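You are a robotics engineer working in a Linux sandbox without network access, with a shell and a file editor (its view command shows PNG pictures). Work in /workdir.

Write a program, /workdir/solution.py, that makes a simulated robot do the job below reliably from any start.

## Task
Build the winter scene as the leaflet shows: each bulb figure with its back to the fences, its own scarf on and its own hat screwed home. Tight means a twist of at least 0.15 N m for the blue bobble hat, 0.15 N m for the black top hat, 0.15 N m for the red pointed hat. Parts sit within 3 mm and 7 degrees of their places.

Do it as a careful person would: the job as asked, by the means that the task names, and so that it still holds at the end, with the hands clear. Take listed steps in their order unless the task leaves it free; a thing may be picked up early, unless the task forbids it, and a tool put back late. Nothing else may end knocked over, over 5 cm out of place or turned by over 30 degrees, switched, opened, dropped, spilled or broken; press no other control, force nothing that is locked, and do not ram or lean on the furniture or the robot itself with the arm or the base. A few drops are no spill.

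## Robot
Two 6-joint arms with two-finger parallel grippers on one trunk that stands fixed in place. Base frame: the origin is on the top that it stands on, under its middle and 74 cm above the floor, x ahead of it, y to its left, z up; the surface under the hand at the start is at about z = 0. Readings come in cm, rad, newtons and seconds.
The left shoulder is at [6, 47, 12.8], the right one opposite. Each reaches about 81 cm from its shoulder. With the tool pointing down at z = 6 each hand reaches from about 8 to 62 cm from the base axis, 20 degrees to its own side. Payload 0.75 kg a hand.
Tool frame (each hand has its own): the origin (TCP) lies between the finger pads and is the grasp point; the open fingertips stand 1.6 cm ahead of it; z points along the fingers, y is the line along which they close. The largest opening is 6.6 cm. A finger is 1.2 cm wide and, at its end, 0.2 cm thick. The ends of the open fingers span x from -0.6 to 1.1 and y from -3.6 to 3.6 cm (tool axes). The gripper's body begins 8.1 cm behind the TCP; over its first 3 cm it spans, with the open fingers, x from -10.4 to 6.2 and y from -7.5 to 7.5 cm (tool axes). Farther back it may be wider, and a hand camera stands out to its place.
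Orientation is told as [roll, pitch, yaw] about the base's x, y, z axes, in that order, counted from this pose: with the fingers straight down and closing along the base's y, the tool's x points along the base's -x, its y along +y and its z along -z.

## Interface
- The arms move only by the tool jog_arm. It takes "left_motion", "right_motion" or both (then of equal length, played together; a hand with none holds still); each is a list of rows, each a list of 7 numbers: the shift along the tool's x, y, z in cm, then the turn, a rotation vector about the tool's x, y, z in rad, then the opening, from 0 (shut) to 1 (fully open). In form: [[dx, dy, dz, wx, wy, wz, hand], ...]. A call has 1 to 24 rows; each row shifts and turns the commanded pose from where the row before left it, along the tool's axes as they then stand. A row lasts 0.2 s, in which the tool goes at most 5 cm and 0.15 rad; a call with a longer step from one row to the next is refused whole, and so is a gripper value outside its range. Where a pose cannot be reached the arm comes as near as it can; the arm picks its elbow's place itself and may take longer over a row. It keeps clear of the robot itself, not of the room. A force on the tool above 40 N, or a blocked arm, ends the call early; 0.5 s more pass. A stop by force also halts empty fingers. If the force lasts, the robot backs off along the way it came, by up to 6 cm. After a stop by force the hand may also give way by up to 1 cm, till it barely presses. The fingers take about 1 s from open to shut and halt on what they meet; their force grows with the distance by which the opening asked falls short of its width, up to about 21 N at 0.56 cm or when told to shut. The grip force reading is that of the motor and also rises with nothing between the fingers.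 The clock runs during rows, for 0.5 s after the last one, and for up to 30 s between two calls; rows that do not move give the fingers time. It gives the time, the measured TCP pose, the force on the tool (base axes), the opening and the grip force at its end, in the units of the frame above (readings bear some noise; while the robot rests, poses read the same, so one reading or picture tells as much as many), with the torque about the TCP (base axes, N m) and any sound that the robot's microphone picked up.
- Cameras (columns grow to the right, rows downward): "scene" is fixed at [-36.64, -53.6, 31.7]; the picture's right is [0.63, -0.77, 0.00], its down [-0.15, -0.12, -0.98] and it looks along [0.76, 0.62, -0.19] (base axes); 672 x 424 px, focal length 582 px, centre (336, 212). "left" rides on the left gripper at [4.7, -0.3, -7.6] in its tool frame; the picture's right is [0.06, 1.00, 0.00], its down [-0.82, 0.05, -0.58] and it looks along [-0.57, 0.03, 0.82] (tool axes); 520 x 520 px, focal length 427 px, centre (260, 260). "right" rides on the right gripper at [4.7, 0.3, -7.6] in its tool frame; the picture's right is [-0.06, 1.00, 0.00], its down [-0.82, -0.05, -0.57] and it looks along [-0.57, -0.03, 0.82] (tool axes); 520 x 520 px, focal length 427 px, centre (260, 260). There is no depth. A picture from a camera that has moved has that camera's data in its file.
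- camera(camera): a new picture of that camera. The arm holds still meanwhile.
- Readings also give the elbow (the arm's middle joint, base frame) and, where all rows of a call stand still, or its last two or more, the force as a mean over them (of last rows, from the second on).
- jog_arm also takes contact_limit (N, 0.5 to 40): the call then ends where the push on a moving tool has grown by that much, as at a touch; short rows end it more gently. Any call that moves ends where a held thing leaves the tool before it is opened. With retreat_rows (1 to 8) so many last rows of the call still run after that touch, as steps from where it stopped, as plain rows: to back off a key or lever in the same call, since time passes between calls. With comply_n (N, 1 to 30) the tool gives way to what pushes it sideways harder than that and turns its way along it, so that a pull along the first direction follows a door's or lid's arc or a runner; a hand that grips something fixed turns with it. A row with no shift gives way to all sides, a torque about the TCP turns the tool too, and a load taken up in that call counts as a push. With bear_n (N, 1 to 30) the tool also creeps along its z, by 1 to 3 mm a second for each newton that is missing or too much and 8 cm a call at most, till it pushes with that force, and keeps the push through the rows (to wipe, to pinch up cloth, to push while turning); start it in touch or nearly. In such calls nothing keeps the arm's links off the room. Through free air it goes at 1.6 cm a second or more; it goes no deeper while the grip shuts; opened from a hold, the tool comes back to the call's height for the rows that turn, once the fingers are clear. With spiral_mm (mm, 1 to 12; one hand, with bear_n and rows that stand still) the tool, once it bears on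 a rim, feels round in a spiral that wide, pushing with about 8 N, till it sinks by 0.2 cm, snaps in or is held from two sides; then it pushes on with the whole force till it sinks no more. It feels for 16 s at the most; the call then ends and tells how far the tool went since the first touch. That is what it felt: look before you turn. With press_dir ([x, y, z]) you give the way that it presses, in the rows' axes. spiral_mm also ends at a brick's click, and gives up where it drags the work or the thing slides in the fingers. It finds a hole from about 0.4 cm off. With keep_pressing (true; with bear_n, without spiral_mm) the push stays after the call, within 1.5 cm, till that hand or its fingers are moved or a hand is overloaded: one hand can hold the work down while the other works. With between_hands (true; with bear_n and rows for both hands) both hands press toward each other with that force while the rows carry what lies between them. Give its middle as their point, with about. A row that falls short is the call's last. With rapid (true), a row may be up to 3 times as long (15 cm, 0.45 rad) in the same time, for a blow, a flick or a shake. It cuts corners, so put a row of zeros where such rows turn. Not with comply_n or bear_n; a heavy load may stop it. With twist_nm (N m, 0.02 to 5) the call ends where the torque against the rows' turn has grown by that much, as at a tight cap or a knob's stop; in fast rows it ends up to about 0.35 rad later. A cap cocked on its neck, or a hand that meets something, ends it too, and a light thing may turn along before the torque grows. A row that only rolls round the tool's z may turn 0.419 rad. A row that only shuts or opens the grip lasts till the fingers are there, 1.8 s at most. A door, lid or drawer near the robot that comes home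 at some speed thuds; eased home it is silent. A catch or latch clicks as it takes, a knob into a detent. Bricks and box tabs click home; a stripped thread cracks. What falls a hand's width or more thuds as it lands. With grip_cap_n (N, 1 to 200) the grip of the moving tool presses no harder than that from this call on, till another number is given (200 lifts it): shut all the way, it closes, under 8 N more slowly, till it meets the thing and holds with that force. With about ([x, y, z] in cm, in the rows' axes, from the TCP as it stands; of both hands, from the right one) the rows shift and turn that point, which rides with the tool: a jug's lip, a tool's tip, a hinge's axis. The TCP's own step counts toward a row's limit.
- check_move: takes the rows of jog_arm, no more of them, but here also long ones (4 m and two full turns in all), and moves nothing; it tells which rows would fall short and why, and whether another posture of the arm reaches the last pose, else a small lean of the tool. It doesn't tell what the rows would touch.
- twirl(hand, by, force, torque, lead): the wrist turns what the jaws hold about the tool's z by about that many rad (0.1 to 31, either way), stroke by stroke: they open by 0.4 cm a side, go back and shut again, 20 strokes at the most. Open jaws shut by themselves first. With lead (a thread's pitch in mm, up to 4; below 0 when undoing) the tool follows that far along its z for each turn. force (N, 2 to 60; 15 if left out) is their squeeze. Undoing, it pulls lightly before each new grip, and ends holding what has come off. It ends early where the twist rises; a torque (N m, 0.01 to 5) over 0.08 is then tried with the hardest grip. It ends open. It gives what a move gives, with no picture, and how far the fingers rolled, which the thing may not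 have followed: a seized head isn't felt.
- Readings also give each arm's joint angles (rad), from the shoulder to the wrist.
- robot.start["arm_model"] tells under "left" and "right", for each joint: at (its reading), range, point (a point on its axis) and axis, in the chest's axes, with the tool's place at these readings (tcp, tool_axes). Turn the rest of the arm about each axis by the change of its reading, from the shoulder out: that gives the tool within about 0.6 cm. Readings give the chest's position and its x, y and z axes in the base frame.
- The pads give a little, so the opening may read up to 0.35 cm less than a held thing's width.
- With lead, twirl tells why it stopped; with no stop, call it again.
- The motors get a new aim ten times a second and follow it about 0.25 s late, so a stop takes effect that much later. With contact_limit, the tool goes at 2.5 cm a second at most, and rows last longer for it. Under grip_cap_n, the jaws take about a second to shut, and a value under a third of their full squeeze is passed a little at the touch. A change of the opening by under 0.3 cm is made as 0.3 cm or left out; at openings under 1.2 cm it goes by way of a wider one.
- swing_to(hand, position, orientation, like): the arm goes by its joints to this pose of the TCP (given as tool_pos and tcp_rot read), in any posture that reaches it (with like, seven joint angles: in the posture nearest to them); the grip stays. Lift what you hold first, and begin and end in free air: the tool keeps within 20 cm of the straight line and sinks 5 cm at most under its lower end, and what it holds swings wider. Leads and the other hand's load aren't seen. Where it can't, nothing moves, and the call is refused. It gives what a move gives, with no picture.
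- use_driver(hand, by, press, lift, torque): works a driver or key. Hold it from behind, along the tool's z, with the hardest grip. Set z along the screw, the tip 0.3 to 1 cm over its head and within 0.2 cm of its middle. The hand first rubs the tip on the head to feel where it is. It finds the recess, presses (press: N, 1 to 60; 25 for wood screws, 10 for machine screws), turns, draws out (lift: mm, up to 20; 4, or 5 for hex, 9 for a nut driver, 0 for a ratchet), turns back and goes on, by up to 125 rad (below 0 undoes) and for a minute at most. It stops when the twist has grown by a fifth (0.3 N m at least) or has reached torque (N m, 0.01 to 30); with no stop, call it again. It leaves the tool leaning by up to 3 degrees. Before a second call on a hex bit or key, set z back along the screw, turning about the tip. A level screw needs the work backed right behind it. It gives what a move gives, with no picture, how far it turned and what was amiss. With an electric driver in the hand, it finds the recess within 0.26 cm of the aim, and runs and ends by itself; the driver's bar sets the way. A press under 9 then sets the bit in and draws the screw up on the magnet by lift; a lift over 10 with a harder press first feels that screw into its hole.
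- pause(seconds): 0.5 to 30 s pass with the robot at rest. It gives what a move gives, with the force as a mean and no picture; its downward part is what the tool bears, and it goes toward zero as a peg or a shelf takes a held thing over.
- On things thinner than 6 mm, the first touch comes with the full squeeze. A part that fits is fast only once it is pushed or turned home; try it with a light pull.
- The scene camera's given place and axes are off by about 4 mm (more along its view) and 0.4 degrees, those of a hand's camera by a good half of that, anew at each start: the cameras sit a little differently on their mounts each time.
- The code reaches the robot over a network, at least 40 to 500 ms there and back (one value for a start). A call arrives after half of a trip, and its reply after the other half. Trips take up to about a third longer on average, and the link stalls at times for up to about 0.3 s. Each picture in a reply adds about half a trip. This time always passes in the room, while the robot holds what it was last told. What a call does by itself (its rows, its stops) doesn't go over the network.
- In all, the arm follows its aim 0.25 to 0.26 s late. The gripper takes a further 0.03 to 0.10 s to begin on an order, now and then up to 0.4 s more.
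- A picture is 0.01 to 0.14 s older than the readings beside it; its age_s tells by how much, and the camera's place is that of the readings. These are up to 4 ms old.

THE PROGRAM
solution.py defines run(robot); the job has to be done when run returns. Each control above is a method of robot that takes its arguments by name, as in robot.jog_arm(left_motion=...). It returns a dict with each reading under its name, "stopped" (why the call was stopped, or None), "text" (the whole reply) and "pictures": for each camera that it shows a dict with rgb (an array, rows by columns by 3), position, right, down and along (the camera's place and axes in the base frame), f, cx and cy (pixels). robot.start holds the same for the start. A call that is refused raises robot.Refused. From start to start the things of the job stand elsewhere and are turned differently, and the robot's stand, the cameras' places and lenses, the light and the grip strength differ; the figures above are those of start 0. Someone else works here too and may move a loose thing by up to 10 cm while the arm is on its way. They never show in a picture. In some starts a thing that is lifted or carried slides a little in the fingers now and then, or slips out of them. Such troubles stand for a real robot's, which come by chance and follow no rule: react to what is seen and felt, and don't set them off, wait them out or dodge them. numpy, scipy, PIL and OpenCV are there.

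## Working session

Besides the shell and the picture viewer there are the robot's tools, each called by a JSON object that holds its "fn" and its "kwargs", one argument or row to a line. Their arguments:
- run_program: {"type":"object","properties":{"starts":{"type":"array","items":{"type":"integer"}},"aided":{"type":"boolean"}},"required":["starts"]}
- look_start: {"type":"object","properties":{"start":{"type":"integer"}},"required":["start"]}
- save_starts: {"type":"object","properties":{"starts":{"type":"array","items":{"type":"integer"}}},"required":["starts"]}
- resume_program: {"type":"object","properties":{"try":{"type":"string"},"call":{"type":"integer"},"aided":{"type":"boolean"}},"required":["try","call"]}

Start 0 reads:
time_s: 0.0
left_tool_pos: [36.52, 26.08, 25.59]
left_tcp_rot: [0.012, 0.017, 0.001]
left_force: [-1.1, -0.2, 0.3]
left_ft_torque: [-0.03, -0.02, -0.03]
left_grip_width: 6.6
left_grip_force: 0.1
left_joint angles: [0.602, 0.056, 0.0, 1.41, 0.0, 1.698, 0.6]
left_elbow: [12.29, 42.7, 42.41]
right_tool_pos: [34.73, -5.29, 23.62]
right_tcp_rot: [-0.019, 0.014, 0.01]
right_force: [-1.5, -2.8, -1.4]
right_ft_torque: [0.08, -0.02, -0.04]
right_grip_width: 6.6
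right_grip_force: 0.0
right_joint angles: [0.967, 0.66, 0.0, 0.545, 0.002, 1.96, 0.956]
right_elbow: [19.11, -27.99, 32.9]
chest position: [-0.02, 0.01, 12.79]
chest axes: [[1.0, 0.0004, 0.0], [-0.0004, 1.0, 0.0], [0.0, 0.0, 1.0]]
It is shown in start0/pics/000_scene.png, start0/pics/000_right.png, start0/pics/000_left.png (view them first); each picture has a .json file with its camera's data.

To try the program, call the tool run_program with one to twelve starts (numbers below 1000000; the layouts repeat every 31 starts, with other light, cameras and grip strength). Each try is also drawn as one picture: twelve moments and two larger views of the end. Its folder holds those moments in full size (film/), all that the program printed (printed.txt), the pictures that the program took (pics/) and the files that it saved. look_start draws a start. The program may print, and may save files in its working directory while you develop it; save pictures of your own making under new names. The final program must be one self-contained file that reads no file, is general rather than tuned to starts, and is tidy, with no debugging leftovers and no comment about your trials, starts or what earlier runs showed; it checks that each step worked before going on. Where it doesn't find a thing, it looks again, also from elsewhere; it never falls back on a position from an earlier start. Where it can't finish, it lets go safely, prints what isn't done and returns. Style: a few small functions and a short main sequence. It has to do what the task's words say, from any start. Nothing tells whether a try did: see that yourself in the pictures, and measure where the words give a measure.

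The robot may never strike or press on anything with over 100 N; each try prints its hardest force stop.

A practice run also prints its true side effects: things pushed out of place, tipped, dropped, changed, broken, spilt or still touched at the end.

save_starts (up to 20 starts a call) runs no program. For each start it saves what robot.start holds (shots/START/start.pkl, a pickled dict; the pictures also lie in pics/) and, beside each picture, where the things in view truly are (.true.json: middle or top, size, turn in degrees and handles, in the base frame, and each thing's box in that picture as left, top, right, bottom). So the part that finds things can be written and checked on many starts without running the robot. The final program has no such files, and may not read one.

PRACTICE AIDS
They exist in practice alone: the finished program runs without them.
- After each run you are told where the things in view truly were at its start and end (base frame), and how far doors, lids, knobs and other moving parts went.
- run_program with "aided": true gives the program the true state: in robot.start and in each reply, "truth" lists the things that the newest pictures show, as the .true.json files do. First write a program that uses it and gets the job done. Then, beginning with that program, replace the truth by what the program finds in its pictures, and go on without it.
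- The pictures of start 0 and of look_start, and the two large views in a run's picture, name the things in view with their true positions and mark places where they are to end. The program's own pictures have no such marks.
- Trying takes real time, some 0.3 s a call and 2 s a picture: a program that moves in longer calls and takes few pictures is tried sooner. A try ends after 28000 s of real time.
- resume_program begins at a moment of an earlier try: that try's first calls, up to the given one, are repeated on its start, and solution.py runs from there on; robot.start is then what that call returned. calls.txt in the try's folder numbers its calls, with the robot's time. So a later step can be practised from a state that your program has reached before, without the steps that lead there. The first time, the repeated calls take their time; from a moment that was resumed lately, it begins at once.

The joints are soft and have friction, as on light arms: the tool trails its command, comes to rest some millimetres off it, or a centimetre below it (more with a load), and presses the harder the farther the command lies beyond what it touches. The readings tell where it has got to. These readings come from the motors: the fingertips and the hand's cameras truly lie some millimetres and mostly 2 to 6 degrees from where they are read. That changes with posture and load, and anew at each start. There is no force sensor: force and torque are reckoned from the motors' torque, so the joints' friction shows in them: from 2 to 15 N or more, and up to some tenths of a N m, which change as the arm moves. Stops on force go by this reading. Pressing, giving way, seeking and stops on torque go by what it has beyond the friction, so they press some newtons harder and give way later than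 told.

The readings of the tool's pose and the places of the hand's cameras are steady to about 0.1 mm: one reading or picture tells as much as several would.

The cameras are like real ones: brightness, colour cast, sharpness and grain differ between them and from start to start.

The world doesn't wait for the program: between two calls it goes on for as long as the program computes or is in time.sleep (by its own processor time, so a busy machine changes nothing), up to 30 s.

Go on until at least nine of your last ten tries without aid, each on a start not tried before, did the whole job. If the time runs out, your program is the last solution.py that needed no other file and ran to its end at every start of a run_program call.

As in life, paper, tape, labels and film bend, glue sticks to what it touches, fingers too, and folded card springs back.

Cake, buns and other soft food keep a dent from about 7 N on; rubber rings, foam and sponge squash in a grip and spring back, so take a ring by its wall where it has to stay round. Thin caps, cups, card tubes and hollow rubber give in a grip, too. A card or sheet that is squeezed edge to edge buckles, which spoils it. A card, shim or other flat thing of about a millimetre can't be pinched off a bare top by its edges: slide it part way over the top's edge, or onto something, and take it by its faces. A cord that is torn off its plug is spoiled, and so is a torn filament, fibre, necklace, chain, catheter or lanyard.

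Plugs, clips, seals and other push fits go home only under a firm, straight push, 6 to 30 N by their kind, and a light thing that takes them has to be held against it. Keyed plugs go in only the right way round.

```bash
cd /workdir; ls -laR . | head -50; cat start0/pics/*.json; nproc; free -g; python3 -c "import sys; print(sys.version)"; pip list 2>/dev/null
```

```text
.:
total 16
drwxr-xr-x  4 agent agent 4096 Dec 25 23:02 .
drwxr-xr-x 22 root  root  4096 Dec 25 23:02 ..
drwxr-xr-x  2 agent agent 4096 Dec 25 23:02 pics
drwxr-xr-x  3 agent agent 4096 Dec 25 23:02 start0

./pics:
total 8
drwxr-xr-x 2 agent agent 4096 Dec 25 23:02 .
drwxr-xr-x 4 agent agent 4096 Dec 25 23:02 ..

./start0:
total 12
drwxr-xr-x 3 agent agent 4096 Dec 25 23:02 .
drwxr-xr-x 4 agent agent 4096 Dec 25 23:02 ..
drwxr-xr-x 2 agent agent 4096 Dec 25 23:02 pics

./start0/pics:
total 1216
drwxr-xr-x 2 agent agent   4096 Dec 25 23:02 .
drwxr-xr-x 3 agent agent   4096 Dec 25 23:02 ..
-rw-r--r-- 1 agent agent    194 Jan  1  1970 000_left.json
-rw-r--r-- 1 agent agent 413031 Jan  1  1970 000_left.png
-rw-r--r-- 1 agent agent    194 Jan  1  1970 000_right.json
-rw-r--r-- 1 agent agent 321636 Jan  1  1970 000_right.png
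-rw-r--r-- 1 agent agent    191 Jan  1  1970 000_scene.json
-rw-r--r-- 1 agent agent 487137 Jan  1  1970 000_scene.png
{"position": [31.92, 25.72, 33.22], "right": [-0.0575, 0.9982, 0.0122], "down": [0.8265, 0.0407, 0.5614], "along": [0.5599, 0.0424, -0.8275], "f": 426.9, "cx": 260.0, "cy": 260.0, "age_s": 0.12}{"position": [30.06, -5.0, 31.2], "right": [0.0499, 0.9985, -0.0212], "down": [0.8252, -0.0293, 0.564], "along": [0.5626, -0.0456, -0.8255], "f": 426.9, "cx": 260.0, "cy": 260.0, "age_s": 0.112}{"position": [-36.64, -53.6, 31.7], "right": [0.6336, -0.7737, 0.0], "down": [-0.1465, -0.12, -0.9819], "along": [0.7597, 0.6221, -0.1894], "f": 582.5, "cx": 336.0, "cy": 212.0, "age_s": 0.1}2
               total        used        free      shared  buff/cache   available
Mem:               3           0           3           0           0           3
Swap:              0           0           0
3.13.15 (main, Aug  5 2026, 12:25:43) [GCC 15.3.0]
```

View /workdir/start0/pics/000_scene.png

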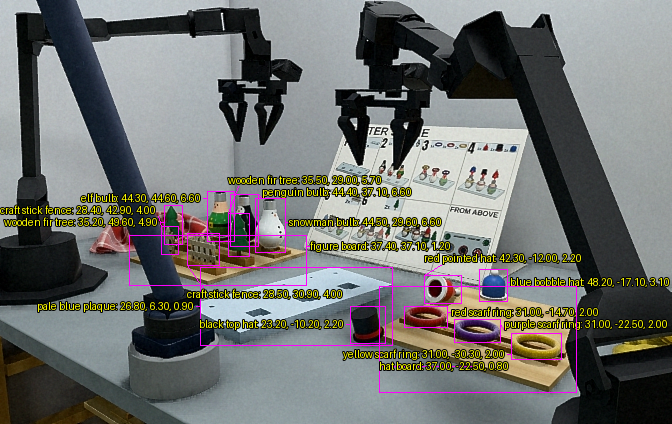

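View /workdir/start0/pics/000_right.png

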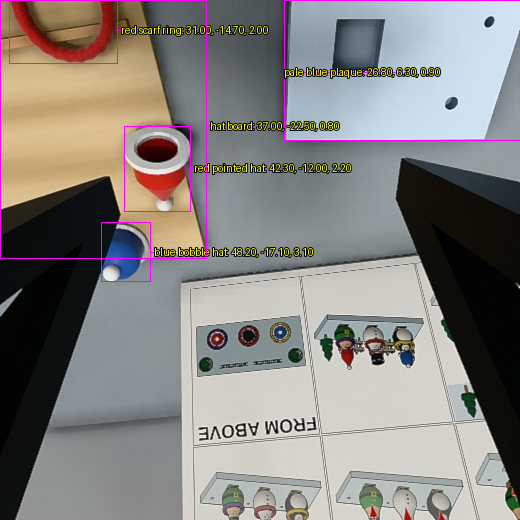

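View /workdir/start0/pics/000_left.png

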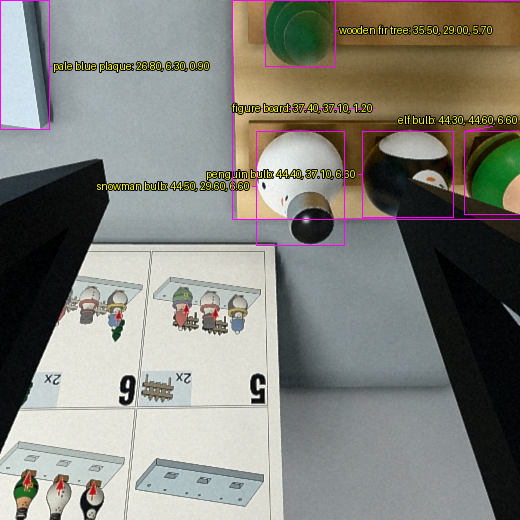

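{"fn": "save_starts", "kwargs": {
  "starts": [0,1,2,3,4,5,6,7,8,9,10,11,12,13,14,15,16,17,18,19]
}}

```text
shots/0: start.pkl, pics/000_scene.true.json, pics/000_right.true.json, pics/000_left.true.json
shots/1: start.pkl, pics/000_scene.true.json, pics/000_right.true.json, pics/000_left.true.json
shots/2: start.pkl, pics/000_scene.true.json, pics/000_right.true.json, pics/000_left.true.json
shots/3: start.pkl, pics/000_scene.true.json, pics/000_right.true.json, pics/000_left.true.json
shots/4: start.pkl, pics/000_scene.true.json, pics/000_right.true.json, pics/000_left.true.json
shots/5: start.pkl, pics/000_scene.true.json, pics/000_right.true.json, pics/000_left.true.json
shots/6: start.pkl, pics/000_scene.true.json, pics/000_right.true.json, pics/000_left.true.json
shots/7: start.pkl, pics/000_scene.true.json, pics/000_right.true.json, pics/000_left.true.json
shots/8: start.pkl, pics/000_scene.true.json, pics/000_right.true.json, pics/000_left.true.json
shots/9: start.pkl, pics/000_scene.true.json, pics/000_right.true.json, pics/000_left.true.json
shots/10: start.pkl, pics/000_scene.true.json, pics/000_right.true.json, pics/000_left.true.json
shots/11: start.pkl, pics/000_scene.true.json, pics/000_right.true.json, pics/000_left.true.json
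shots/12: start.pkl, pics/000_scene.true.json, pics/000_right.true.json, pics/000_left.true.json
shots/13: start.pkl, pics/000_scene.true.json, pics/000_right.true.json, pics/000_left.true.json
shots/14: start.pkl, pics/000_scene.true.json, pics/000_right.true.json, pics/000_left.true.json
shots/15: start.pkl, pics/000_scene.true.json, pics/000_right.true.json, pics/000_left.true.json
shots/16: start.pkl, pics/000_scene.true.json, pics/000_right.true.json, pics/000_left.true.json
shots/17: start.pkl, pics/000_scene.true.json, pics/000_right.true.json, pics/000_left.true.json
shots/18: start.pkl, pics/000_scene.true.json, pics/000_right.true.json, pics/000_left.true.json
shots/19: start.pkl, pics/000_scene.true.json, pics/000_right.true.json, pics/000_left.true.json
```

{"fn": "look_start", "kwargs": {
  "start": 1
}}

```text
time_s: 0.0
left_tool_pos: [33.08, 12.28, 21.29]
left_tcp_rot: [0.018, 0.014, -0.005]
left_force: [-0.3, 0.2, -0.4]
left_ft_torque: [0.04, -0.03, 0.01]
left_grip_width: 6.6
left_grip_force: 0.0
left_joint angles: [0.908, 0.298, 0.0, 1.22, 0.002, 1.644, 0.901]
left_elbow: [14.92, 35.49, 39.7]
right_tool_pos: [32.23, -14.28, 21.34]
right_tcp_rot: [-0.016, 0.012, -0.003]
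right_force: [0.0, 0.2, 0.4]
right_ft_torque: [-0.04, 0.06, -0.04]
right_grip_width: 6.6
right_grip_force: 0.0
right_joint angles: [0.895, 0.22, 0.0, 1.333, 0.0, 1.609, 0.897]
right_elbow: [13.7, -37.4, 40.8]
chest position: [-0.01, 0.01, 12.81]
chest axes: [[1.0, 0.0, 0.0], [0.0, 1.0, 0.0], [0.0, 0.0, 1.0]]
pictures: runs/002_start1/pics/000_scene.png, runs/002_start1/pics/000_right.png, runs/002_start1/pics/000_left.png
```

```bash
cd /workdir; ls shots/0 shots/0/pics; cat shots/0/pics/000_scene.true.json; echo; python3 -c "
import pickle
d=pickle.load(open('shots/0/start.pkl','rb'))
for k,v in d.items():
    if k=='pictures':
        for c,p in v.items(): print(c,{a:(b.shape if a=='rgb' else b) for a,b in p.items()})
    else: print(k,':',v)
"; python3 -c "
import numpy,scipy,cv2,PIL; print(numpy.__version__,scipy.__version__,cv2.__version__,PIL.__version__)"; python3 -c "import matplotlib" ; python3 -c "import sklearn"; python3 -c "import torch"; which gcc g++ cc
```

```text
shots/0:
pics
start.pkl

shots/0/pics:
000_left.json
000_left.png
000_left.true.json
000_right.json
000_right.png
000_right.true.json
000_scene.json
000_scene.png
000_scene.true.json
{"time_s": 0.0, "things": [{"name": "pale blue plaque", "centre": [26.8, 6.3, 0.9], "size": [30.0, 14.0, 1.8], "yaw": -8.0, "tilt": 0, "foot_top_z": [0.0, 1.8], "box": [200, 267, 392, 345]}, {"name": "penguin bulb", "centre": [44.4, 37.1, 6.6], "size": [6.0, 6.0, 11.5], "yaw": -89.0, "tilt": 0, "foot_top_z": [0.8, 12.3], "box": [230, 194, 258, 246]}, {"name": "yellow scarf ring", "centre": [31.0, -30.3, 2.0], "size": [5.8, 5.5, 1.0], "yaw": 90.0, "tilt": 0, "foot_top_z": [1.5, 2.5], "box": [511, 333, 561, 359]}, {"name": "snowman bulb", "centre": [44.5, 29.6, 6.6], "size": [6.0, 6.0, 11.5], "yaw": 1.0, "tilt": 0, "foot_top_z":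 [0.8, 12.3], "box": [255, 198, 285, 252]}, {"name": "red scarf ring", "centre": [31.0, -14.7, 2.0], "size": [5.8, 5.5, 1.0], "yaw": 90.0, "tilt": 0, "foot_top_z": [1.5, 2.5], "box": [404, 306, 447, 327]}, {"name": "elf bulb", "centre": [44.3, 44.6, 6.6], "size": [6.0, 6.0, 11.5], "yaw": -89.0, "tilt": 0, "foot_top_z": [0.8, 12.3], "box": [207, 191, 234, 241]}, {"name": "purple scarf ring", "centre": [31.0, -22.5, 2.0], "size": [5.8, 5.5, 1.0], "yaw": 90.0, "tilt": 0, "foot_top_z": [1.5, 2.5], "box": [454, 319, 500, 342]}, {"name": "wooden fir tree", "centre": [35.2, 49.6, 4.9], "size": [4.0, 4.0, 9.8], "yaw": 1.0, "tilt": 0, "foot_top_z": [0.0, 9.8], "box": [164, 205, 182, 244]}, {"name": "craft stick fence", "centre": [28.4, 42.9, 4.0], "size": [7.8, 0.8, 6.4], "yaw": -89.0, "tilt": 0, "foot_top_z": [0.8, 7.2], "box": [161, 226, 178, 254]}, {"name": "wooden fir tree", "centre": [35.5, 29.0, 5.7], "size": [4.0, 4.0, 9.8], "yaw": 91.0, "tilt": 0, "foot_top_z": [0.8, 10.6], "box": [228, 213, 249, 256]}, {"name": "craft stick fence", "centre": [28.5, 30.9, 4.0], "size": [7.8, 0.8, 6.4], "yaw": -89.0, "tilt": 0, "foot_top_z": [0.8, 7.2], "box": [187, 233, 219, 265]}, {"name": "blue bobble hat", "centre": [48.2, -17.1, 3.1], "size": [4.3, 4.1, 4.6], "yaw": -9.0, "tilt": 0, "foot_top_z": [0.8, 5.4], "box": [479, 269, 507, 301]}, {"name": "black top hat", "centre": [23.2, -10.2, 2.2], "size": [4.3, 4.1, 3.4], "yaw": 83.0, "tilt": 14, "foot_top_z": [-0.2, 4.5], "box": [350, 306, 385, 343]}, {"name": "red pointed hat", "centre": [42.3, -12.0, 2.2], "size": [4.3, 4.1, 6.2], "yaw": 80.0, "tilt": 109, "foot_top_z": [-1.0, 5.4], "box": [424, 275, 461, 303]}, {"name": "figure board", "centre": [37.4, 37.1, 1.2], "size": [24.0, 26.0, 2.3], "yaw": -89.0, "tilt": 0, "foot_top_z": [0.0,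 2.3], "box": [129, 235, 306, 285]}, {"name": "hat board", "centre": [37.0, -22.5, 0.8], "size": [24.0, 26.0, 1.5], "yaw": -90.0, "tilt": 0, "foot_top_z": [0.0, 1.5], "box": [379, 286, 576, 392]}]}
stopped : None
text : time_s: 0.0
left_tool_pos: [36.52, 26.08, 25.59]
left_tcp_rot: [0.012, 0.017, 0.001]
left_force: [-1.1, -0.2, 0.3]
left_ft_torque: [-0.03, -0.02, -0.03]
left_grip_width: 6.6
left_grip_force: 0.1
left_joint angles: [0.602, 0.056, 0.0, 1.41, 0.0, 1.698, 0.6]
left_elbow: [12.29, 42.7, 42.41]
right_tool_pos: [34.73, -5.29, 23.62]
right_tcp_rot: [-0.019, 0.014, 0.01]
right_force: [-1.5, -2.8, -1.4]
right_ft_torque: [0.08, -0.02, -0.04]
right_grip_width: 6.6
right_grip_force: 0.0
right_joint angles: [0.967, 0.66, 0.0, 0.545, 0.002, 1.96, 0.956]
right_elbow: [19.11, -27.99, 32.9]
chest position: [-0.02, 0.01, 12.79]
chest axes: [[1.0, 0.0004, 0.0], [-0.0004, 1.0, 0.0], [0.0, 0.0, 1.0]]
time_s : 0.0
left_tool_pos : [36.52, 26.08, 25.59]
left_tcp_rot : [0.012, 0.017, 0.001]
left_force : [-1.1, -0.2, 0.3]
left_ft_torque : [-0.03, -0.02, -0.03]
left_grip_width : 6.6
left_grip_force : 0.1
left_joint angles : [0.602, 0.056, 0.0, 1.41, 0.0, 1.698, 0.6]
left_elbow : [12.29, 42.7, 42.41]
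right_tool_pos : [34.73, -5.29, 23.62]
right_tcp_rot : [-0.019, 0.014, 0.01]
right_force : [-1.5, -2.8, -1.4]
right_ft_torque : [0.08, -0.02, -0.04]
right_grip_width : 6.6
right_grip_force : 0.0
right_joint angles : [0.967, 0.66, 0.0, 0.545, 0.002, 1.96, 0.956]
right_elbow : [19.11, -27.99, 32.9]
chest position : [-0.02, 0.01, 12.79]
chest axes : [[1.0, 0.0004, 0.0], [-0.0004, 1.0, 0.0], [0.0, 0.0, 1.0]]
scene {'position': array([-36.64, -53.6 ,  31.7 ]), 'right': array([ 0.6336, -0.7737,  0.    ]), 'down': array([-0.1465, -0.12  , -0.9819]), 'along': array([ 0.7597,  0.6221, -0.1894]), 'f': 582.5, 'cx': 336.0, 'cy': 212.0, 'age_s': 0.1, 'rgb': (424, 672, 3)}
right {'position': array([30.06, -5.  , 31.2 ]), 'right': array([ 0.0499,  0.9985, -0.0212]), 'down': array([ 0.8252, -0.0293,  0.564 ]), 'along': array([ 0.5626, -0.0456, -0.8255]), 'f': 426.9, 'cx': 260.0, 'cy': 260.0, 'age_s': 0.112, 'rgb': (520, 520, 3)}
left {'position': array([31.92, 25.72, 33.22]), 'right': array([-0.0575,  0.9982,  0.0122]), 'down': array([0.8265, 0.0407, 0.5614]), 'along': array([ 0.5599,  0.0424, -0.8275]), 'f': 426.9, 'cx': 260.0, 'cy': 260.0, 'age_s': 0.12, 'rgb': (520, 520, 3)}
arm_model : {'left': {'at': [0.60144, 0.05568, 0.0, 1.4104, -0.00052, 1.69768, 0.59987], 'range': [[-3.05433, 3.05433], [-1.81514, 1.22173], [0.0, 0.0], [0.03491, 3.10669], [-3.05433, 3.05433], [-1.8326, 2.19911], [-3.05433, 3.05433]], 'point': [[6.0, 47.0, -4.8], [6.0, 47.0, 0.0], [6.0, 47.0, 0.0], [12.28, 42.69, 29.63], [28.68, 31.43, 31.72], [36.88, 25.81, 32.76], [36.69, 25.94, 22.29]], 'axis': [[0.0, 0.0, -1.0], [0.5659, 0.8245, 0.0], [0.0, 0.0, 0.0], [0.5659, 0.8245, 0.0], [-0.82, 0.5628, -0.1045], [0.5658, 0.8245, 0.0006], [0.0179, -0.013, 0.9998]], 'slides': [False, False, False, False, False, False, False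], 'tcp': [36.53, 26.07, 12.79], 'tool_axes': [[-0.9999, 0.0007, 0.0171], [0.0009, 0.9999, 0.013], [-0.0171, 0.013, -0.9998]]}, 'right': {'at': [0.96674, 0.65973, 0.0, 0.54489, 0.00227, 1.96088, 0.95592], 'range': [[-3.05433, 3.05433], [-1.81514, 1.22173], [0.0, 0.0], [0.03491, 3.10669], [-3.05433, 3.05433], [-1.8326, 2.19911], [-3.05433, 3.05433]], 'point': [[6.0, -47.0, -4.8], [6.0, -47.0, 0.0], [6.0, -47.0, 0.0], [19.12, -27.99, 20.06], [29.72, -12.62, 27.21], [35.03, -4.94, 30.79], [34.87, -5.13, 20.32]], 'axis': [[0.0, 0.0, 1.0], [-0.8231, 0.568, 0.0], [0.0, 0.0, 0.0], [-0.8231, 0.568, 0.0], [0.5303, 0.7685, 0.3579], [-0.8235, 0.5673, 0.0021], [-0.0153, -0.0186, -0.9997]], 'slides': [False, False, False, False, False, False, False], 'tcp': [34.73, -5.31, 10.82], 'tool_axes': [[-0.9998, -0.0108, 0.0147], [-0.011, 0.9998, -0.0184], [-0.0145, -0.0186, -0.9997]]}}
2.3.5 1.16.1 4.12.0 12.3.0Traceback (most recent call last):
  File "<string>", line 1, in <module>
    import matplotlib
ModuleNotFoundError: No module named 'matplotlib'
Traceback (most recent call last):
  File "<string>", line 1, in <module>
    import sklearn
ModuleNotFoundError: No module named 'sklearn'
Traceback (most recent call last):
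  File "<string>", line 1, in <module>
    import torch
ModuleNotFoundError: No module named 'torch'
which: no gcc in (/usr/local/sbin:/usr/local/bin:/usr/sbin:/usr/bin:/sbin:/bin)
which: no g++ in (/usr/local/sbin:/usr/local/bin:/usr/sbin:/usr/bin:/sbin:/bin)
which: no cc in (/usr/local/sbin:/usr/local/bin:/usr/sbin:/usr/bin:/sbin:/bin)
```

View /workdir/runs/002_start1/pics/000_scene.png

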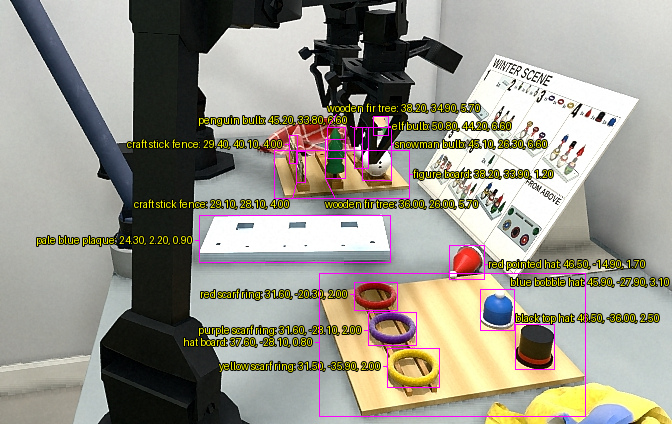

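{"fn": "save_starts", "kwargs": {
  "starts": [20,21,22,23,24,25,26,27,28,29,30,31,32,33,34,35,36,37,38,39]
}}

```text
shots/20: start.pkl, pics/000_scene.true.json, pics/000_right.true.json, pics/000_left.true.json
shots/21: start.pkl, pics/000_scene.true.json, pics/000_right.true.json, pics/000_left.true.json
shots/22: start.pkl, pics/000_scene.true.json, pics/000_right.true.json, pics/000_left.true.json
shots/23: start.pkl, pics/000_scene.true.json, pics/000_right.true.json, pics/000_left.true.json
shots/24: start.pkl, pics/000_scene.true.json, pics/000_right.true.json, pics/000_left.true.json
shots/25: start.pkl, pics/000_scene.true.json, pics/000_right.true.json, pics/000_left.true.json
shots/26: start.pkl, pics/000_scene.true.json, pics/000_right.true.json, pics/000_left.true.json
shots/27: start.pkl, pics/000_scene.true.json, pics/000_right.true.json, pics/000_left.true.json
shots/28: start.pkl, pics/000_scene.true.json, pics/000_right.true.json, pics/000_left.true.json
shots/29: start.pkl, pics/000_scene.true.json, pics/000_right.true.json, pics/000_left.true.json
shots/30: start.pkl, pics/000_scene.true.json, pics/000_right.true.json, pics/000_left.true.json
shots/31: start.pkl, pics/000_scene.true.json, pics/000_right.true.json, pics/000_left.true.json
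shots/32: start.pkl, pics/000_scene.true.json, pics/000_right.true.json, pics/000_left.true.json
shots/33: start.pkl, pics/000_scene.true.json, pics/000_right.true.json, pics/000_left.true.json
shots/34: start.pkl, pics/000_scene.true.json, pics/000_right.true.json, pics/000_left.true.json
shots/35: start.pkl, pics/000_scene.true.json, pics/000_right.true.json, pics/000_left.true.json
shots/36: start.pkl, pics/000_scene.true.json, pics/000_right.true.json, pics/000_left.true.json
shots/37: start.pkl, pics/000_scene.true.json, pics/000_right.true.json, pics/000_left.true.json
shots/38: start.pkl, pics/000_scene.true.json, pics/000_right.true.json, pics/000_left.true.json
shots/39: start.pkl, pics/000_scene.true.json, pics/000_right.true.json, pics/000_left.true.json
```

```bash
cd /workdir; cat > tab.py <<'E'
import json,sys,pickle,glob
for s in map(int,sys.argv[1:]):
    th={}
    for c in ('scene','left','right'):
        for t in json.load(open(f'shots/{s}/pics/000_{c}.true.json'))['things']:
            th[(t['name'],tuple(t['centre']))]=t
    d=pickle.load(open(f'shots/{s}/start.pkl','rb'))
    p=d['pictures']['scene']
    print('==',s,'cam',p['position'],p['f'],p['rgb'].shape,'L',d['left_tool_pos'],'R',d['right_tool_pos'],d['pictures']['left']['f'],d['chest position'])
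    for k in sorted(th):
        t=th[k]; print('   ',t['name'][:14].ljust(14),t['centre'],t['yaw'],t['tilt'], t['size'], [k for k in t if k not in('name','centre','size','yaw','tilt','foot_top_z','box')] or '')
E
python3 tab.py 0 1 2 3 4 5 6 7
```

```text
== 0 cam [-36.64 -53.6   31.7 ] 582.5 (424, 672, 3) L [36.52, 26.08, 25.59] R [34.73, -5.29, 23.62] 426.9 [-0.02, 0.01, 12.79]
    black top hat  [23.2, -10.2, 2.2] 83.0 14 [4.3, 4.1, 3.4] 
    blue bobble ha [48.2, -17.1, 3.1] -9.0 0 [4.3, 4.1, 4.6] 
    craft stick fe [28.4, 42.9, 4.0] -89.0 0 [7.8, 0.8, 6.4] 
    craft stick fe [28.5, 30.9, 4.0] -89.0 0 [7.8, 0.8, 6.4] 
    elf bulb       [44.3, 44.6, 6.6] -89.0 0 [6.0, 6.0, 11.5] 
    figure board   [37.4, 37.1, 1.2] -89.0 0 [24.0, 26.0, 2.3] 
    hat board      [37.0, -22.5, 0.8] -90.0 0 [24.0, 26.0, 1.5] 
    pale blue plaq [26.8, 6.3, 0.9] -8.0 0 [30.0, 14.0, 1.8] 
    penguin bulb   [44.4, 37.1, 6.6] -89.0 0 [6.0, 6.0, 11.5] 
    purple scarf r [31.0, -22.5, 2.0] 90.0 0 [5.8, 5.5, 1.0] 
    red pointed ha [42.3, -12.0, 2.2] 80.0 109 [4.3, 4.1, 6.2] 
    red scarf ring [31.0, -14.7, 2.0] 90.0 0 [5.8, 5.5, 1.0] 
    snowman bulb   [44.5, 29.6, 6.6] 1.0 0 [6.0, 6.0, 11.5] 
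    wooden fir tre [35.2, 49.6, 4.9] 1.0 0 [4.0, 4.0, 9.8] 
    wooden fir tre [35.5, 29.0, 5.7] 91.0 0 [4.0, 4.0, 9.8] 
    yellow scarf r [31.0, -30.3, 2.0] 90.0 0 [5.8, 5.5, 1.0] 
== 1 cam [ 11.81 -85.81  43.47] 582.5 (424, 672, 3) L [33.08, 12.28, 21.29] R [32.23, -14.28, 21.34] 426.9 [-0.01, 0.01, 12.81]
    black top hat  [46.5, -36.0, 2.5] 86.0 0 [4.3, 4.1, 3.4] 
    blue bobble ha [45.9, -27.9, 3.1] 4.0 0 [4.3, 4.1, 4.6] 
    craft stick fe [29.1, 28.1, 4.0] -91.0 0 [7.8, 0.8, 6.4] 
    craft stick fe [29.4, 40.1, 4.0] -91.0 0 [7.8, 0.8, 6.4] 
    elf bulb       [50.8, 44.2, 6.6] 68.0 0 [6.0, 6.0, 11.5] 
    figure board   [38.2, 33.9, 1.2] -91.0 0 [24.0, 26.0, 2.3] 
    hat board      [37.6, -28.1, 0.8] -90.0 0 [24.0, 26.0, 1.5] 
    pale blue plaq [24.3, 2.2, 0.9] 169.0 0 [30.0, 14.0, 1.8] 
    penguin bulb   [45.2, 33.8, 6.6] -91.0 0 [6.0, 6.0, 11.5] 
    purple scarf r [31.6, -28.1, 2.0] 90.0 0 [5.8, 5.5, 1.0] 
    red pointed ha [46.5, -14.9, 1.7] -51.0 97 [4.3, 4.1, 6.2] 
    red scarf ring [31.6, -20.3, 2.0] 90.0 0 [5.8, 5.5, 1.0] 
    snowman bulb   [45.1, 26.3, 6.6] -1.0 0 [6.0, 6.0, 11.5] 
    wooden fir tre [36.0, 26.0, 5.7] 89.0 0 [4.0, 4.0, 9.8] 
    wooden fir tre [38.2, 34.9, 5.7] -143.0 0 [4.0, 4.0, 9.8] 
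    yellow scarf r [31.5, -35.9, 2.0] 90.0 0 [5.8, 5.5, 1.0] 
== 2 cam [ 10.65 -88.56  41.32] 535.8 (424, 672, 3) L [33.2, 11.85, 21.26] R [30.57, -17.56, 24.98] 426.9 [0.0, 0.0, 12.8]
    black top hat  [44.8, -20.2, 2.3] 82.0 17 [4.3, 4.1, 3.4] 
    blue bobble ha [52.6, -29.2, 2.8] -68.0 15 [4.3, 4.1, 4.6] 
    craft stick fe [27.6, 22.2, 4.0] -93.0 0 [7.8, 0.8, 6.4] 
    craft stick fe [28.2, 34.2, 4.0] -93.0 0 [7.8, 0.8, 6.4] 
    elf bulb       [44.2, 35.0, 6.6] -93.0 0 [6.0, 6.0, 11.5] 
    figure board   [36.9, 27.8, 1.2] -93.0 0 [24.0, 26.0, 2.3] 
    hat board      [38.2, -33.5, 0.8] -88.0 0 [24.0, 26.0, 1.5] 
    pale blue plaq [23.7, -2.2, 0.9] 13.0 0 [30.0, 14.0, 1.8] 
    penguin bulb   [43.9, 27.5, 6.6] -93.0 0 [6.0, 6.0, 11.5] 
    purple scarf r [32.2, -33.7, 2.0] 92.0 0 [5.8, 5.5, 1.0] 
    red pointed ha [38.8, -29.0, 2.2] -102.0 109 [4.3, 4.1, 6.2] 
    red scarf ring [31.9, -25.9, 2.0] 92.0 0 [5.8, 5.5, 1.0] 
    snowman bulb   [43.6, 20.0, 6.6] -3.0 0 [6.0, 6.0, 11.5] 
    wooden fir tre [33.2, 29.5, 5.7] -165.0 0 [4.0, 4.0, 9.8] 
    wooden fir tre [35.3, 35.9, 5.7] 87.0 0 [4.0, 4.0, 9.8] 
    yellow scarf r [32.5, -41.5, 2.0] 92.0 0 [5.8, 5.5, 1.0] 
== 3 cam [-57.11 -78.46  67.94] 582.5 (424, 672, 3) L [29.62, 19.42, 26.28] R [34.47, -6.86, 21.16] 426.9 [0.0, -0.0, 12.79]
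    black top hat  [40.1, -29.9, 2.5] 3.0 0 [4.3, 4.1, 3.4] 
    blue bobble ha [49.7, -29.8, 3.1] 16.0 0 [4.3, 4.1, 4.6] 
    craft stick fe [28.4, 32.0, 4.0] -92.0 0 [7.8, 0.8, 6.4] 
    craft stick fe [29.0, 44.0, 4.0] -92.0 0 [7.8, 0.8, 6.4] 
    elf bulb       [45.0, 44.8, 6.6] -92.0 0 [6.0, 6.0, 11.5] 
    figure board   [37.7, 37.6, 1.2] -92.0 0 [24.0, 26.0, 2.3] 
    hat board      [37.0, -22.5, 0.8] -90.0 0 [24.0, 26.0, 1.5] 
    pale blue plaq [24.1, 12.6, 0.9] -7.0 0 [30.0, 14.0, 1.8] 
    penguin bulb   [44.7, 37.3, 6.6] -92.0 0 [6.0, 6.0, 11.5] 
    purple scarf r [31.0, -22.5, 2.0] 90.0 0 [5.8, 5.5, 1.0] 
    red pointed ha [48.3, -14.0, 2.2] 66.0 111 [4.3, 4.1, 6.2] 
    red scarf ring [31.0, -14.7, 2.0] 90.0 0 [5.8, 5.5, 1.0] 
    snowman bulb   [44.4, 29.8, 6.6] -2.0 0 [6.0, 6.0, 11.5] 
    wooden fir tre [32.9, 27.2, 5.7] -120.0 0 [4.0, 4.0, 9.8] 
    wooden fir tre [36.0, 45.7, 5.7] 88.0 0 [4.0, 4.0, 9.8] 
    yellow scarf r [31.0, -30.3, 2.0] 90.0 0 [5.8, 5.5, 1.0] 
== 4 cam [  4.32 -79.86  48.09] 576.6 (424, 672, 3) L [33.3, 11.59, 23.38] R [33.18, -11.6, 21.29] 426.9 [-0.0, 0.0, 12.79]
    black top hat  [40.5, -38.5, 2.5] 56.0 0 [4.3, 4.1, 3.4] 
    blue bobble ha [44.8, -30.5, 3.1] -92.0 0 [4.3, 4.1, 4.6] 
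    craft stick fe [28.0, 27.7, 4.0] -89.0 0 [7.8, 0.8, 6.4] 
    elf bulb       [59.9, 45.0, 2.6] -88.0 104 [6.0, 6.0, 11.5] 
    figure board   [36.8, 33.8, 1.2] -89.0 0 [24.0, 26.0, 2.3] 
    hat board      [37.8, -28.6, 0.8] -90.0 0 [24.0, 26.0, 1.5] 
    pale blue plaq [33.1, 5.4, 0.9] -156.0 0 [30.0, 14.0, 1.8] 
    penguin bulb   [43.8, 34.0, 6.6] -89.0 0 [6.0, 6.0, 11.5] 
    purple scarf r [31.8, -28.6, 2.0] 90.0 0 [5.8, 5.5, 1.0] 
    red pointed ha [42.4, -18.6, 2.2] 21.0 109 [4.3, 4.1, 6.2] 
    red scarf ring [31.9, -20.8, 2.0] 90.0 0 [5.8, 5.5, 1.0] 
    snowman bulb   [44.0, 26.5, 6.6] 1.0 0 [6.0, 6.0, 11.5] 
    winter scene l [62.6, 0.1, 13.3] -90.0 0 [42.0, 19.3, 26.5] 
    wooden fir tre [36.4, 38.6, 5.7] 85.0 0 [4.0, 4.0, 9.8] 
    wooden fir tre [36.7, 30.5, 5.7] 24.0 0 [4.0, 4.0, 9.8] 
    yellow scarf r [31.8, -36.4, 2.0] 90.0 0 [5.8, 5.5, 1.0] 
== 5 cam [-108.57 -222.87   95.54] 582.5 (424, 672, 3) L [37.58, 18.09, 21.3] R [32.79, -12.81, 21.33] 426.9 [0.01, -0.0, 12.8]
    black top hat  [49.8, -31.4, 2.5] -116.0 0 [4.3, 4.1, 3.4] 
    blue bobble ha [50.5, -16.4, 2.8] -88.0 18 [4.3, 4.1, 4.6] 
    craft stick fe [28.0, 26.5, 4.0] -90.0 0 [7.8, 0.8, 6.4] 
    craft stick fe [28.0, 38.5, 4.0] -90.0 0 [7.8, 0.8, 6.4] 
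    elf bulb       [44.0, 40.0, 6.6] -90.0 0 [6.0, 6.0, 11.5] 
    figure board   [37.0, 32.5, 1.2] -90.0 0 [24.0, 26.0, 2.3] 
    hat board      [37.0, -27.5, 0.8] -90.0 0 [24.0, 26.0, 1.5] 
    pale blue plaq [31.0, 2.9, 0.9] -172.0 0 [30.0, 14.0, 1.8] 
    penguin bulb   [44.0, 32.5, 6.6] -90.0 0 [6.0, 6.0, 11.5] 
    purple scarf r [31.0, -27.5, 2.0] 90.0 0 [5.8, 5.5, 1.0] 
    red pointed ha [41.1, -21.1, 2.2] 112.0 109 [4.3, 4.1, 6.2] 
    red scarf ring [31.0, -19.7, 2.0] 90.0 0 [5.8, 5.5, 1.0] 
    snowman bulb   [48.3, 24.4, 6.6] -165.0 0 [6.0, 6.0, 11.5] 
    wooden fir tre [35.0, 40.5, 5.7] 90.0 0 [4.0, 4.0, 9.8] 
    wooden fir tre [40.2, 22.0, 5.7] -105.0 0 [4.0, 4.0, 9.8] 
    yellow scarf r [31.0, -35.3, 2.0] 90.0 0 [5.8, 5.5, 1.0] 
== 6 cam [ -17.02 -116.39   53.38] 582.5 (424, 672, 3) L [34.74, 5.78, 21.13] R [34.14, -24.12, 25.85] 426.9 [0.0, 0.01, 12.8]
    black top hat  [50.8, -39.5, 2.3] -14.0 20 [4.3, 4.1, 3.4] 
    blue bobble ha [38.3, -27.6, 3.1] 36.0 0 [4.3, 4.1, 4.6] 
    craft stick fe [29.1, 35.8, 4.0] -95.0 0 [7.8, 0.8, 6.4] 
    elf bulb       [45.2, 35.9, 6.6] -95.0 0 [6.0, 6.0, 11.5] 
    figure board   [37.6, 29.0, 1.2] -95.0 0 [24.0, 26.0, 2.3] 
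    hat board      [37.0, -32.5, 0.8] -90.0 0 [24.0, 26.0, 1.5] 
    pale blue plaq [33.9, -2.6, 0.9] 18.0 0 [30.0, 14.0, 1.8] 
    penguin bulb   [44.5, 28.4, 6.6] -95.0 0 [6.0, 6.0, 11.5] 
    purple scarf r [31.0, -32.5, 2.0] 90.0 0 [5.8, 5.5, 1.0] 
    red pointed ha [50.0, -29.3, 2.0] 150.0 119 [4.3, 4.1, 6.2] 
    red scarf ring [31.0, -24.7, 2.0] 90.0 0 [5.8, 5.5, 1.0] 
    snowman bulb   [43.9, 20.9, 6.6] -5.0 0 [6.0, 6.0, 11.5] 
    winter scene l [63.0, -2.5, 13.3] -90.0 0 [42.0, 19.3, 26.5] 
    wooden fir tre [34.9, 21.2, 5.7] 85.0 0 [4.0, 4.0, 9.8] 
    wooden fir tre [37.6, 27.2, 5.7] 71.0 0 [4.0, 4.0, 9.8] 
    yellow scarf r [31.0, -40.3, 2.0] 90.0 0 [5.8, 5.5, 1.0] 
== 7 cam [-24.07 -61.75  49.37] 582.5 (424, 672, 3) L [36.06, 21.01, 21.23] R [33.97, -9.0, 21.16] 426.9 [0.01, 0.02, 12.8]
    black top hat  [47.2, -31.1, 2.5] 137.0 0 [4.3, 4.1, 3.4] 
    blue bobble ha [51.1, -22.5, 2.9] 78.0 19 [4.3, 4.1, 4.6] 
    craft stick fe [27.6, 43.0, 4.0] -86.0 0 [7.8, 0.8, 6.4] 
    craft stick fe [28.6, 31.1, 4.0] -86.0 0 [7.8, 0.8, 6.4] 
    elf bulb       [43.5, 45.8, 6.6] -86.0 0 [6.0, 6.0, 11.5] 
    figure board   [37.1, 37.7, 1.2] -86.0 0 [24.0, 26.0, 2.3] 
    hat board      [37.0, -22.5, 0.8] -90.0 0 [24.0, 26.0, 1.5] 
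    pale blue plaq [37.6, 7.6, 0.9] -94.0 0 [30.0, 14.0, 1.8] 
    penguin bulb   [44.0, 38.3, 6.6] -86.0 0 [6.0, 6.0, 11.5] 
    purple scarf r [31.0, -22.5, 2.0] 90.0 0 [5.8, 5.5, 1.0] 
    red pointed ha [44.1, -14.6, 2.2] -24.0 109 [4.3, 4.1, 6.2] 
    red scarf ring [31.0, -14.7, 2.0] 90.0 0 [5.8, 5.5, 1.0] 
    snowman bulb   [44.6, 30.8, 6.6] 4.0 0 [6.0, 6.0, 11.5] 
    winter scene l [63.0, 7.5, 13.3] -90.0 0 [42.0, 19.3, 26.5] 
    wooden fir tre [34.5, 45.6, 5.7] 94.0 0 [4.0, 4.0, 9.8] 
    wooden fir tre [37.3, 30.9, 5.7] 71.0 0 [4.0, 4.0, 9.8] 
```

```bash
cd /workdir; cat > tab2.py <<'E'
import json,sys,pickle,glob
for s in map(int,sys.argv[1:]):
    th={}
    for c in ('scene','left','right'):
        for t in json.load(open(f'shots/{s}/pics/000_{c}.true.json'))['things']:
            th[(t['name'],tuple(t['centre']))]=t
    d=pickle.load(open(f'shots/{s}/start.pkl','rb'))
    p=d['pictures']['scene']
    out=f"{s}: cam{p['position'].round().astype(int).tolist()} "
    for k in sorted(th):
        t=th[k]; n=t['name']
        if 'scarf' in n and t['tilt']==0 and not 'purple' in n: continue
        n={'black top hat':'TOP','blue bobble hat':'BOB','red pointed hat':'RED','craft stick fence':'F','wooden fir tree':'T','pale blue plaque':'PLQ','figure board':'FB','hat board':'HB','winter scene leaflet':'LF'}.get(n,n[:3])
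        c=t['centre']
        out+=f"{n}({c[0]:.0f},{c[1]:.0f},{t['yaw']:.0f}"+(f",t{t['tilt']}" if t['tilt'] else '')+") "
    print(out)
E
python3 tab2.py $(seq 0 33)
```

```text
0: cam[-37, -54, 32] TOP(23,-10,83,t14) BOB(48,-17,-9) F(28,43,-89) F(28,31,-89) elf(44,45,-89) FB(37,37,-89) HB(37,-22,-90) PLQ(27,6,-8) pen(44,37,-89) pur(31,-22,90) RED(42,-12,80,t109) sno(44,30,1) T(35,50,1) T(36,29,91) 
1: cam[12, -86, 43] TOP(46,-36,86) BOB(46,-28,4) F(29,28,-91) F(29,40,-91) elf(51,44,68) FB(38,34,-91) HB(38,-28,-90) PLQ(24,2,169) pen(45,34,-91) pur(32,-28,90) RED(46,-15,-51,t97) sno(45,26,-1) T(36,26,89) T(38,35,-143) 
2: cam[11, -89, 41] TOP(45,-20,82,t17) BOB(53,-29,-68,t15) F(28,22,-93) F(28,34,-93) elf(44,35,-93) FB(37,28,-93) HB(38,-34,-88) PLQ(24,-2,13) pen(44,28,-93) pur(32,-34,92) RED(39,-29,-102,t109) sno(44,20,-3) T(33,30,-165) T(35,36,87) 
3: cam[-57, -78, 68] TOP(40,-30,3) BOB(50,-30,16) F(28,32,-92) F(29,44,-92) elf(45,45,-92) FB(38,38,-92) HB(37,-22,-90) PLQ(24,13,-7) pen(45,37,-92) pur(31,-22,90) RED(48,-14,66,t111) sno(44,30,-2) T(33,27,-120) T(36,46,88) 
4: cam[4, -80, 48] TOP(40,-38,56) BOB(45,-30,-92) F(28,28,-89) elf(60,45,-88,t104) FB(37,34,-89) HB(38,-29,-90) PLQ(33,5,-156) pen(44,34,-89) pur(32,-29,90) RED(42,-19,21,t109) sno(44,26,1) LF(63,0,-90) T(36,39,85) T(37,30,24) 
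5: cam[-109, -223, 96] TOP(50,-31,-116) BOB(50,-16,-88,t18) F(28,26,-90) F(28,38,-90) elf(44,40,-90) FB(37,32,-90) HB(37,-28,-90) PLQ(31,3,-172) pen(44,32,-90) pur(31,-28,90) RED(41,-21,112,t109) sno(48,24,-165) T(35,40,90) T(40,22,-105) 
6: cam[-17, -116, 53] TOP(51,-40,-14,t20) BOB(38,-28,36) F(29,36,-95) elf(45,36,-95) FB(38,29,-95) HB(37,-32,-90) PLQ(34,-3,18) pen(44,28,-95) pur(31,-32,90) RED(50,-29,150,t119) sno(44,21,-5) LF(63,-2,-90) T(35,21,85) T(38,27,71) 
7: cam[-24, -62, 49] TOP(47,-31,137) BOB(51,-22,78,t19) F(28,43,-86) F(29,31,-86) elf(44,46,-86) FB(37,38,-86) HB(37,-22,-90) PLQ(38,8,-94) pen(44,38,-86) pur(31,-22,90) RED(44,-15,-24,t109) sno(45,31,4) LF(63,8,-90) T(34,46,94) T(37,31,71) Traceback (most recent call last):
  File "/workdir/tab2.py", line 15, in <module>
    out+=f"{n}({c[0]:.0f},{c[1]:.0f},{t['yaw']:.0f}"+(f",t{t['tilt']}" if t['tilt'] else '')+") "
                                      ~^^^^^^^
KeyError: 'yaw'
```

```bash
cd /workdir; mkdir -p v; cat > mont.py <<'E'
import sys,cv2,numpy as np
def mont(files,cols,scale,out,labels=None):
    ims=[]
    for i,f in enumerate(files):
        im=cv2.imread(f) if isinstance(f,str) else f.copy()
        im=cv2.resize(im,None,fx=scale,fy=scale,interpolation=cv2.INTER_AREA if scale<1 else cv2.INTER_CUBIC)
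        if labels: cv2.putText(im,str(labels[i]),(5,18),0,0.6,(0,0,255),2)
        ims.append(im)
    h=max(i.shape[0] for i in ims);w=max(i.shape[1] for i in ims)
    rows=(len(ims)+cols-1)//cols
    M=np.zeros((rows*h,cols*w,3),np.uint8)
    for k,im in enumerate(ims):
        M[k//cols*h:k//cols*h+im.shape[0],k%cols*w:k%cols*w+im.shape[1]]=im
    cv2.imwrite(out,M)
if __name__=='__main__':
    out,cols,scale=sys.argv[1],int(sys.argv[2]),float(sys.argv[3])
    fs=sys.argv[4:]
    mont(fs,cols,scale,out,[f.split('/')[-1][:-4] for f in fs])
E
python3 -c "
from mont import *
mont([f'shots/{s}/pics/000_scene.png' for s in range(2,11)],3,1,'v/a.png',list(range(2,11)))
mont([f'shots/{s}/pics/000_{c}.png' for s in range(1,7) for c in ('left','right')],4,0.9,'v/b.png',[f'{s}{c}' for s in range(1,7) for c in 'LR'])
"
```

```text
(no output)
```

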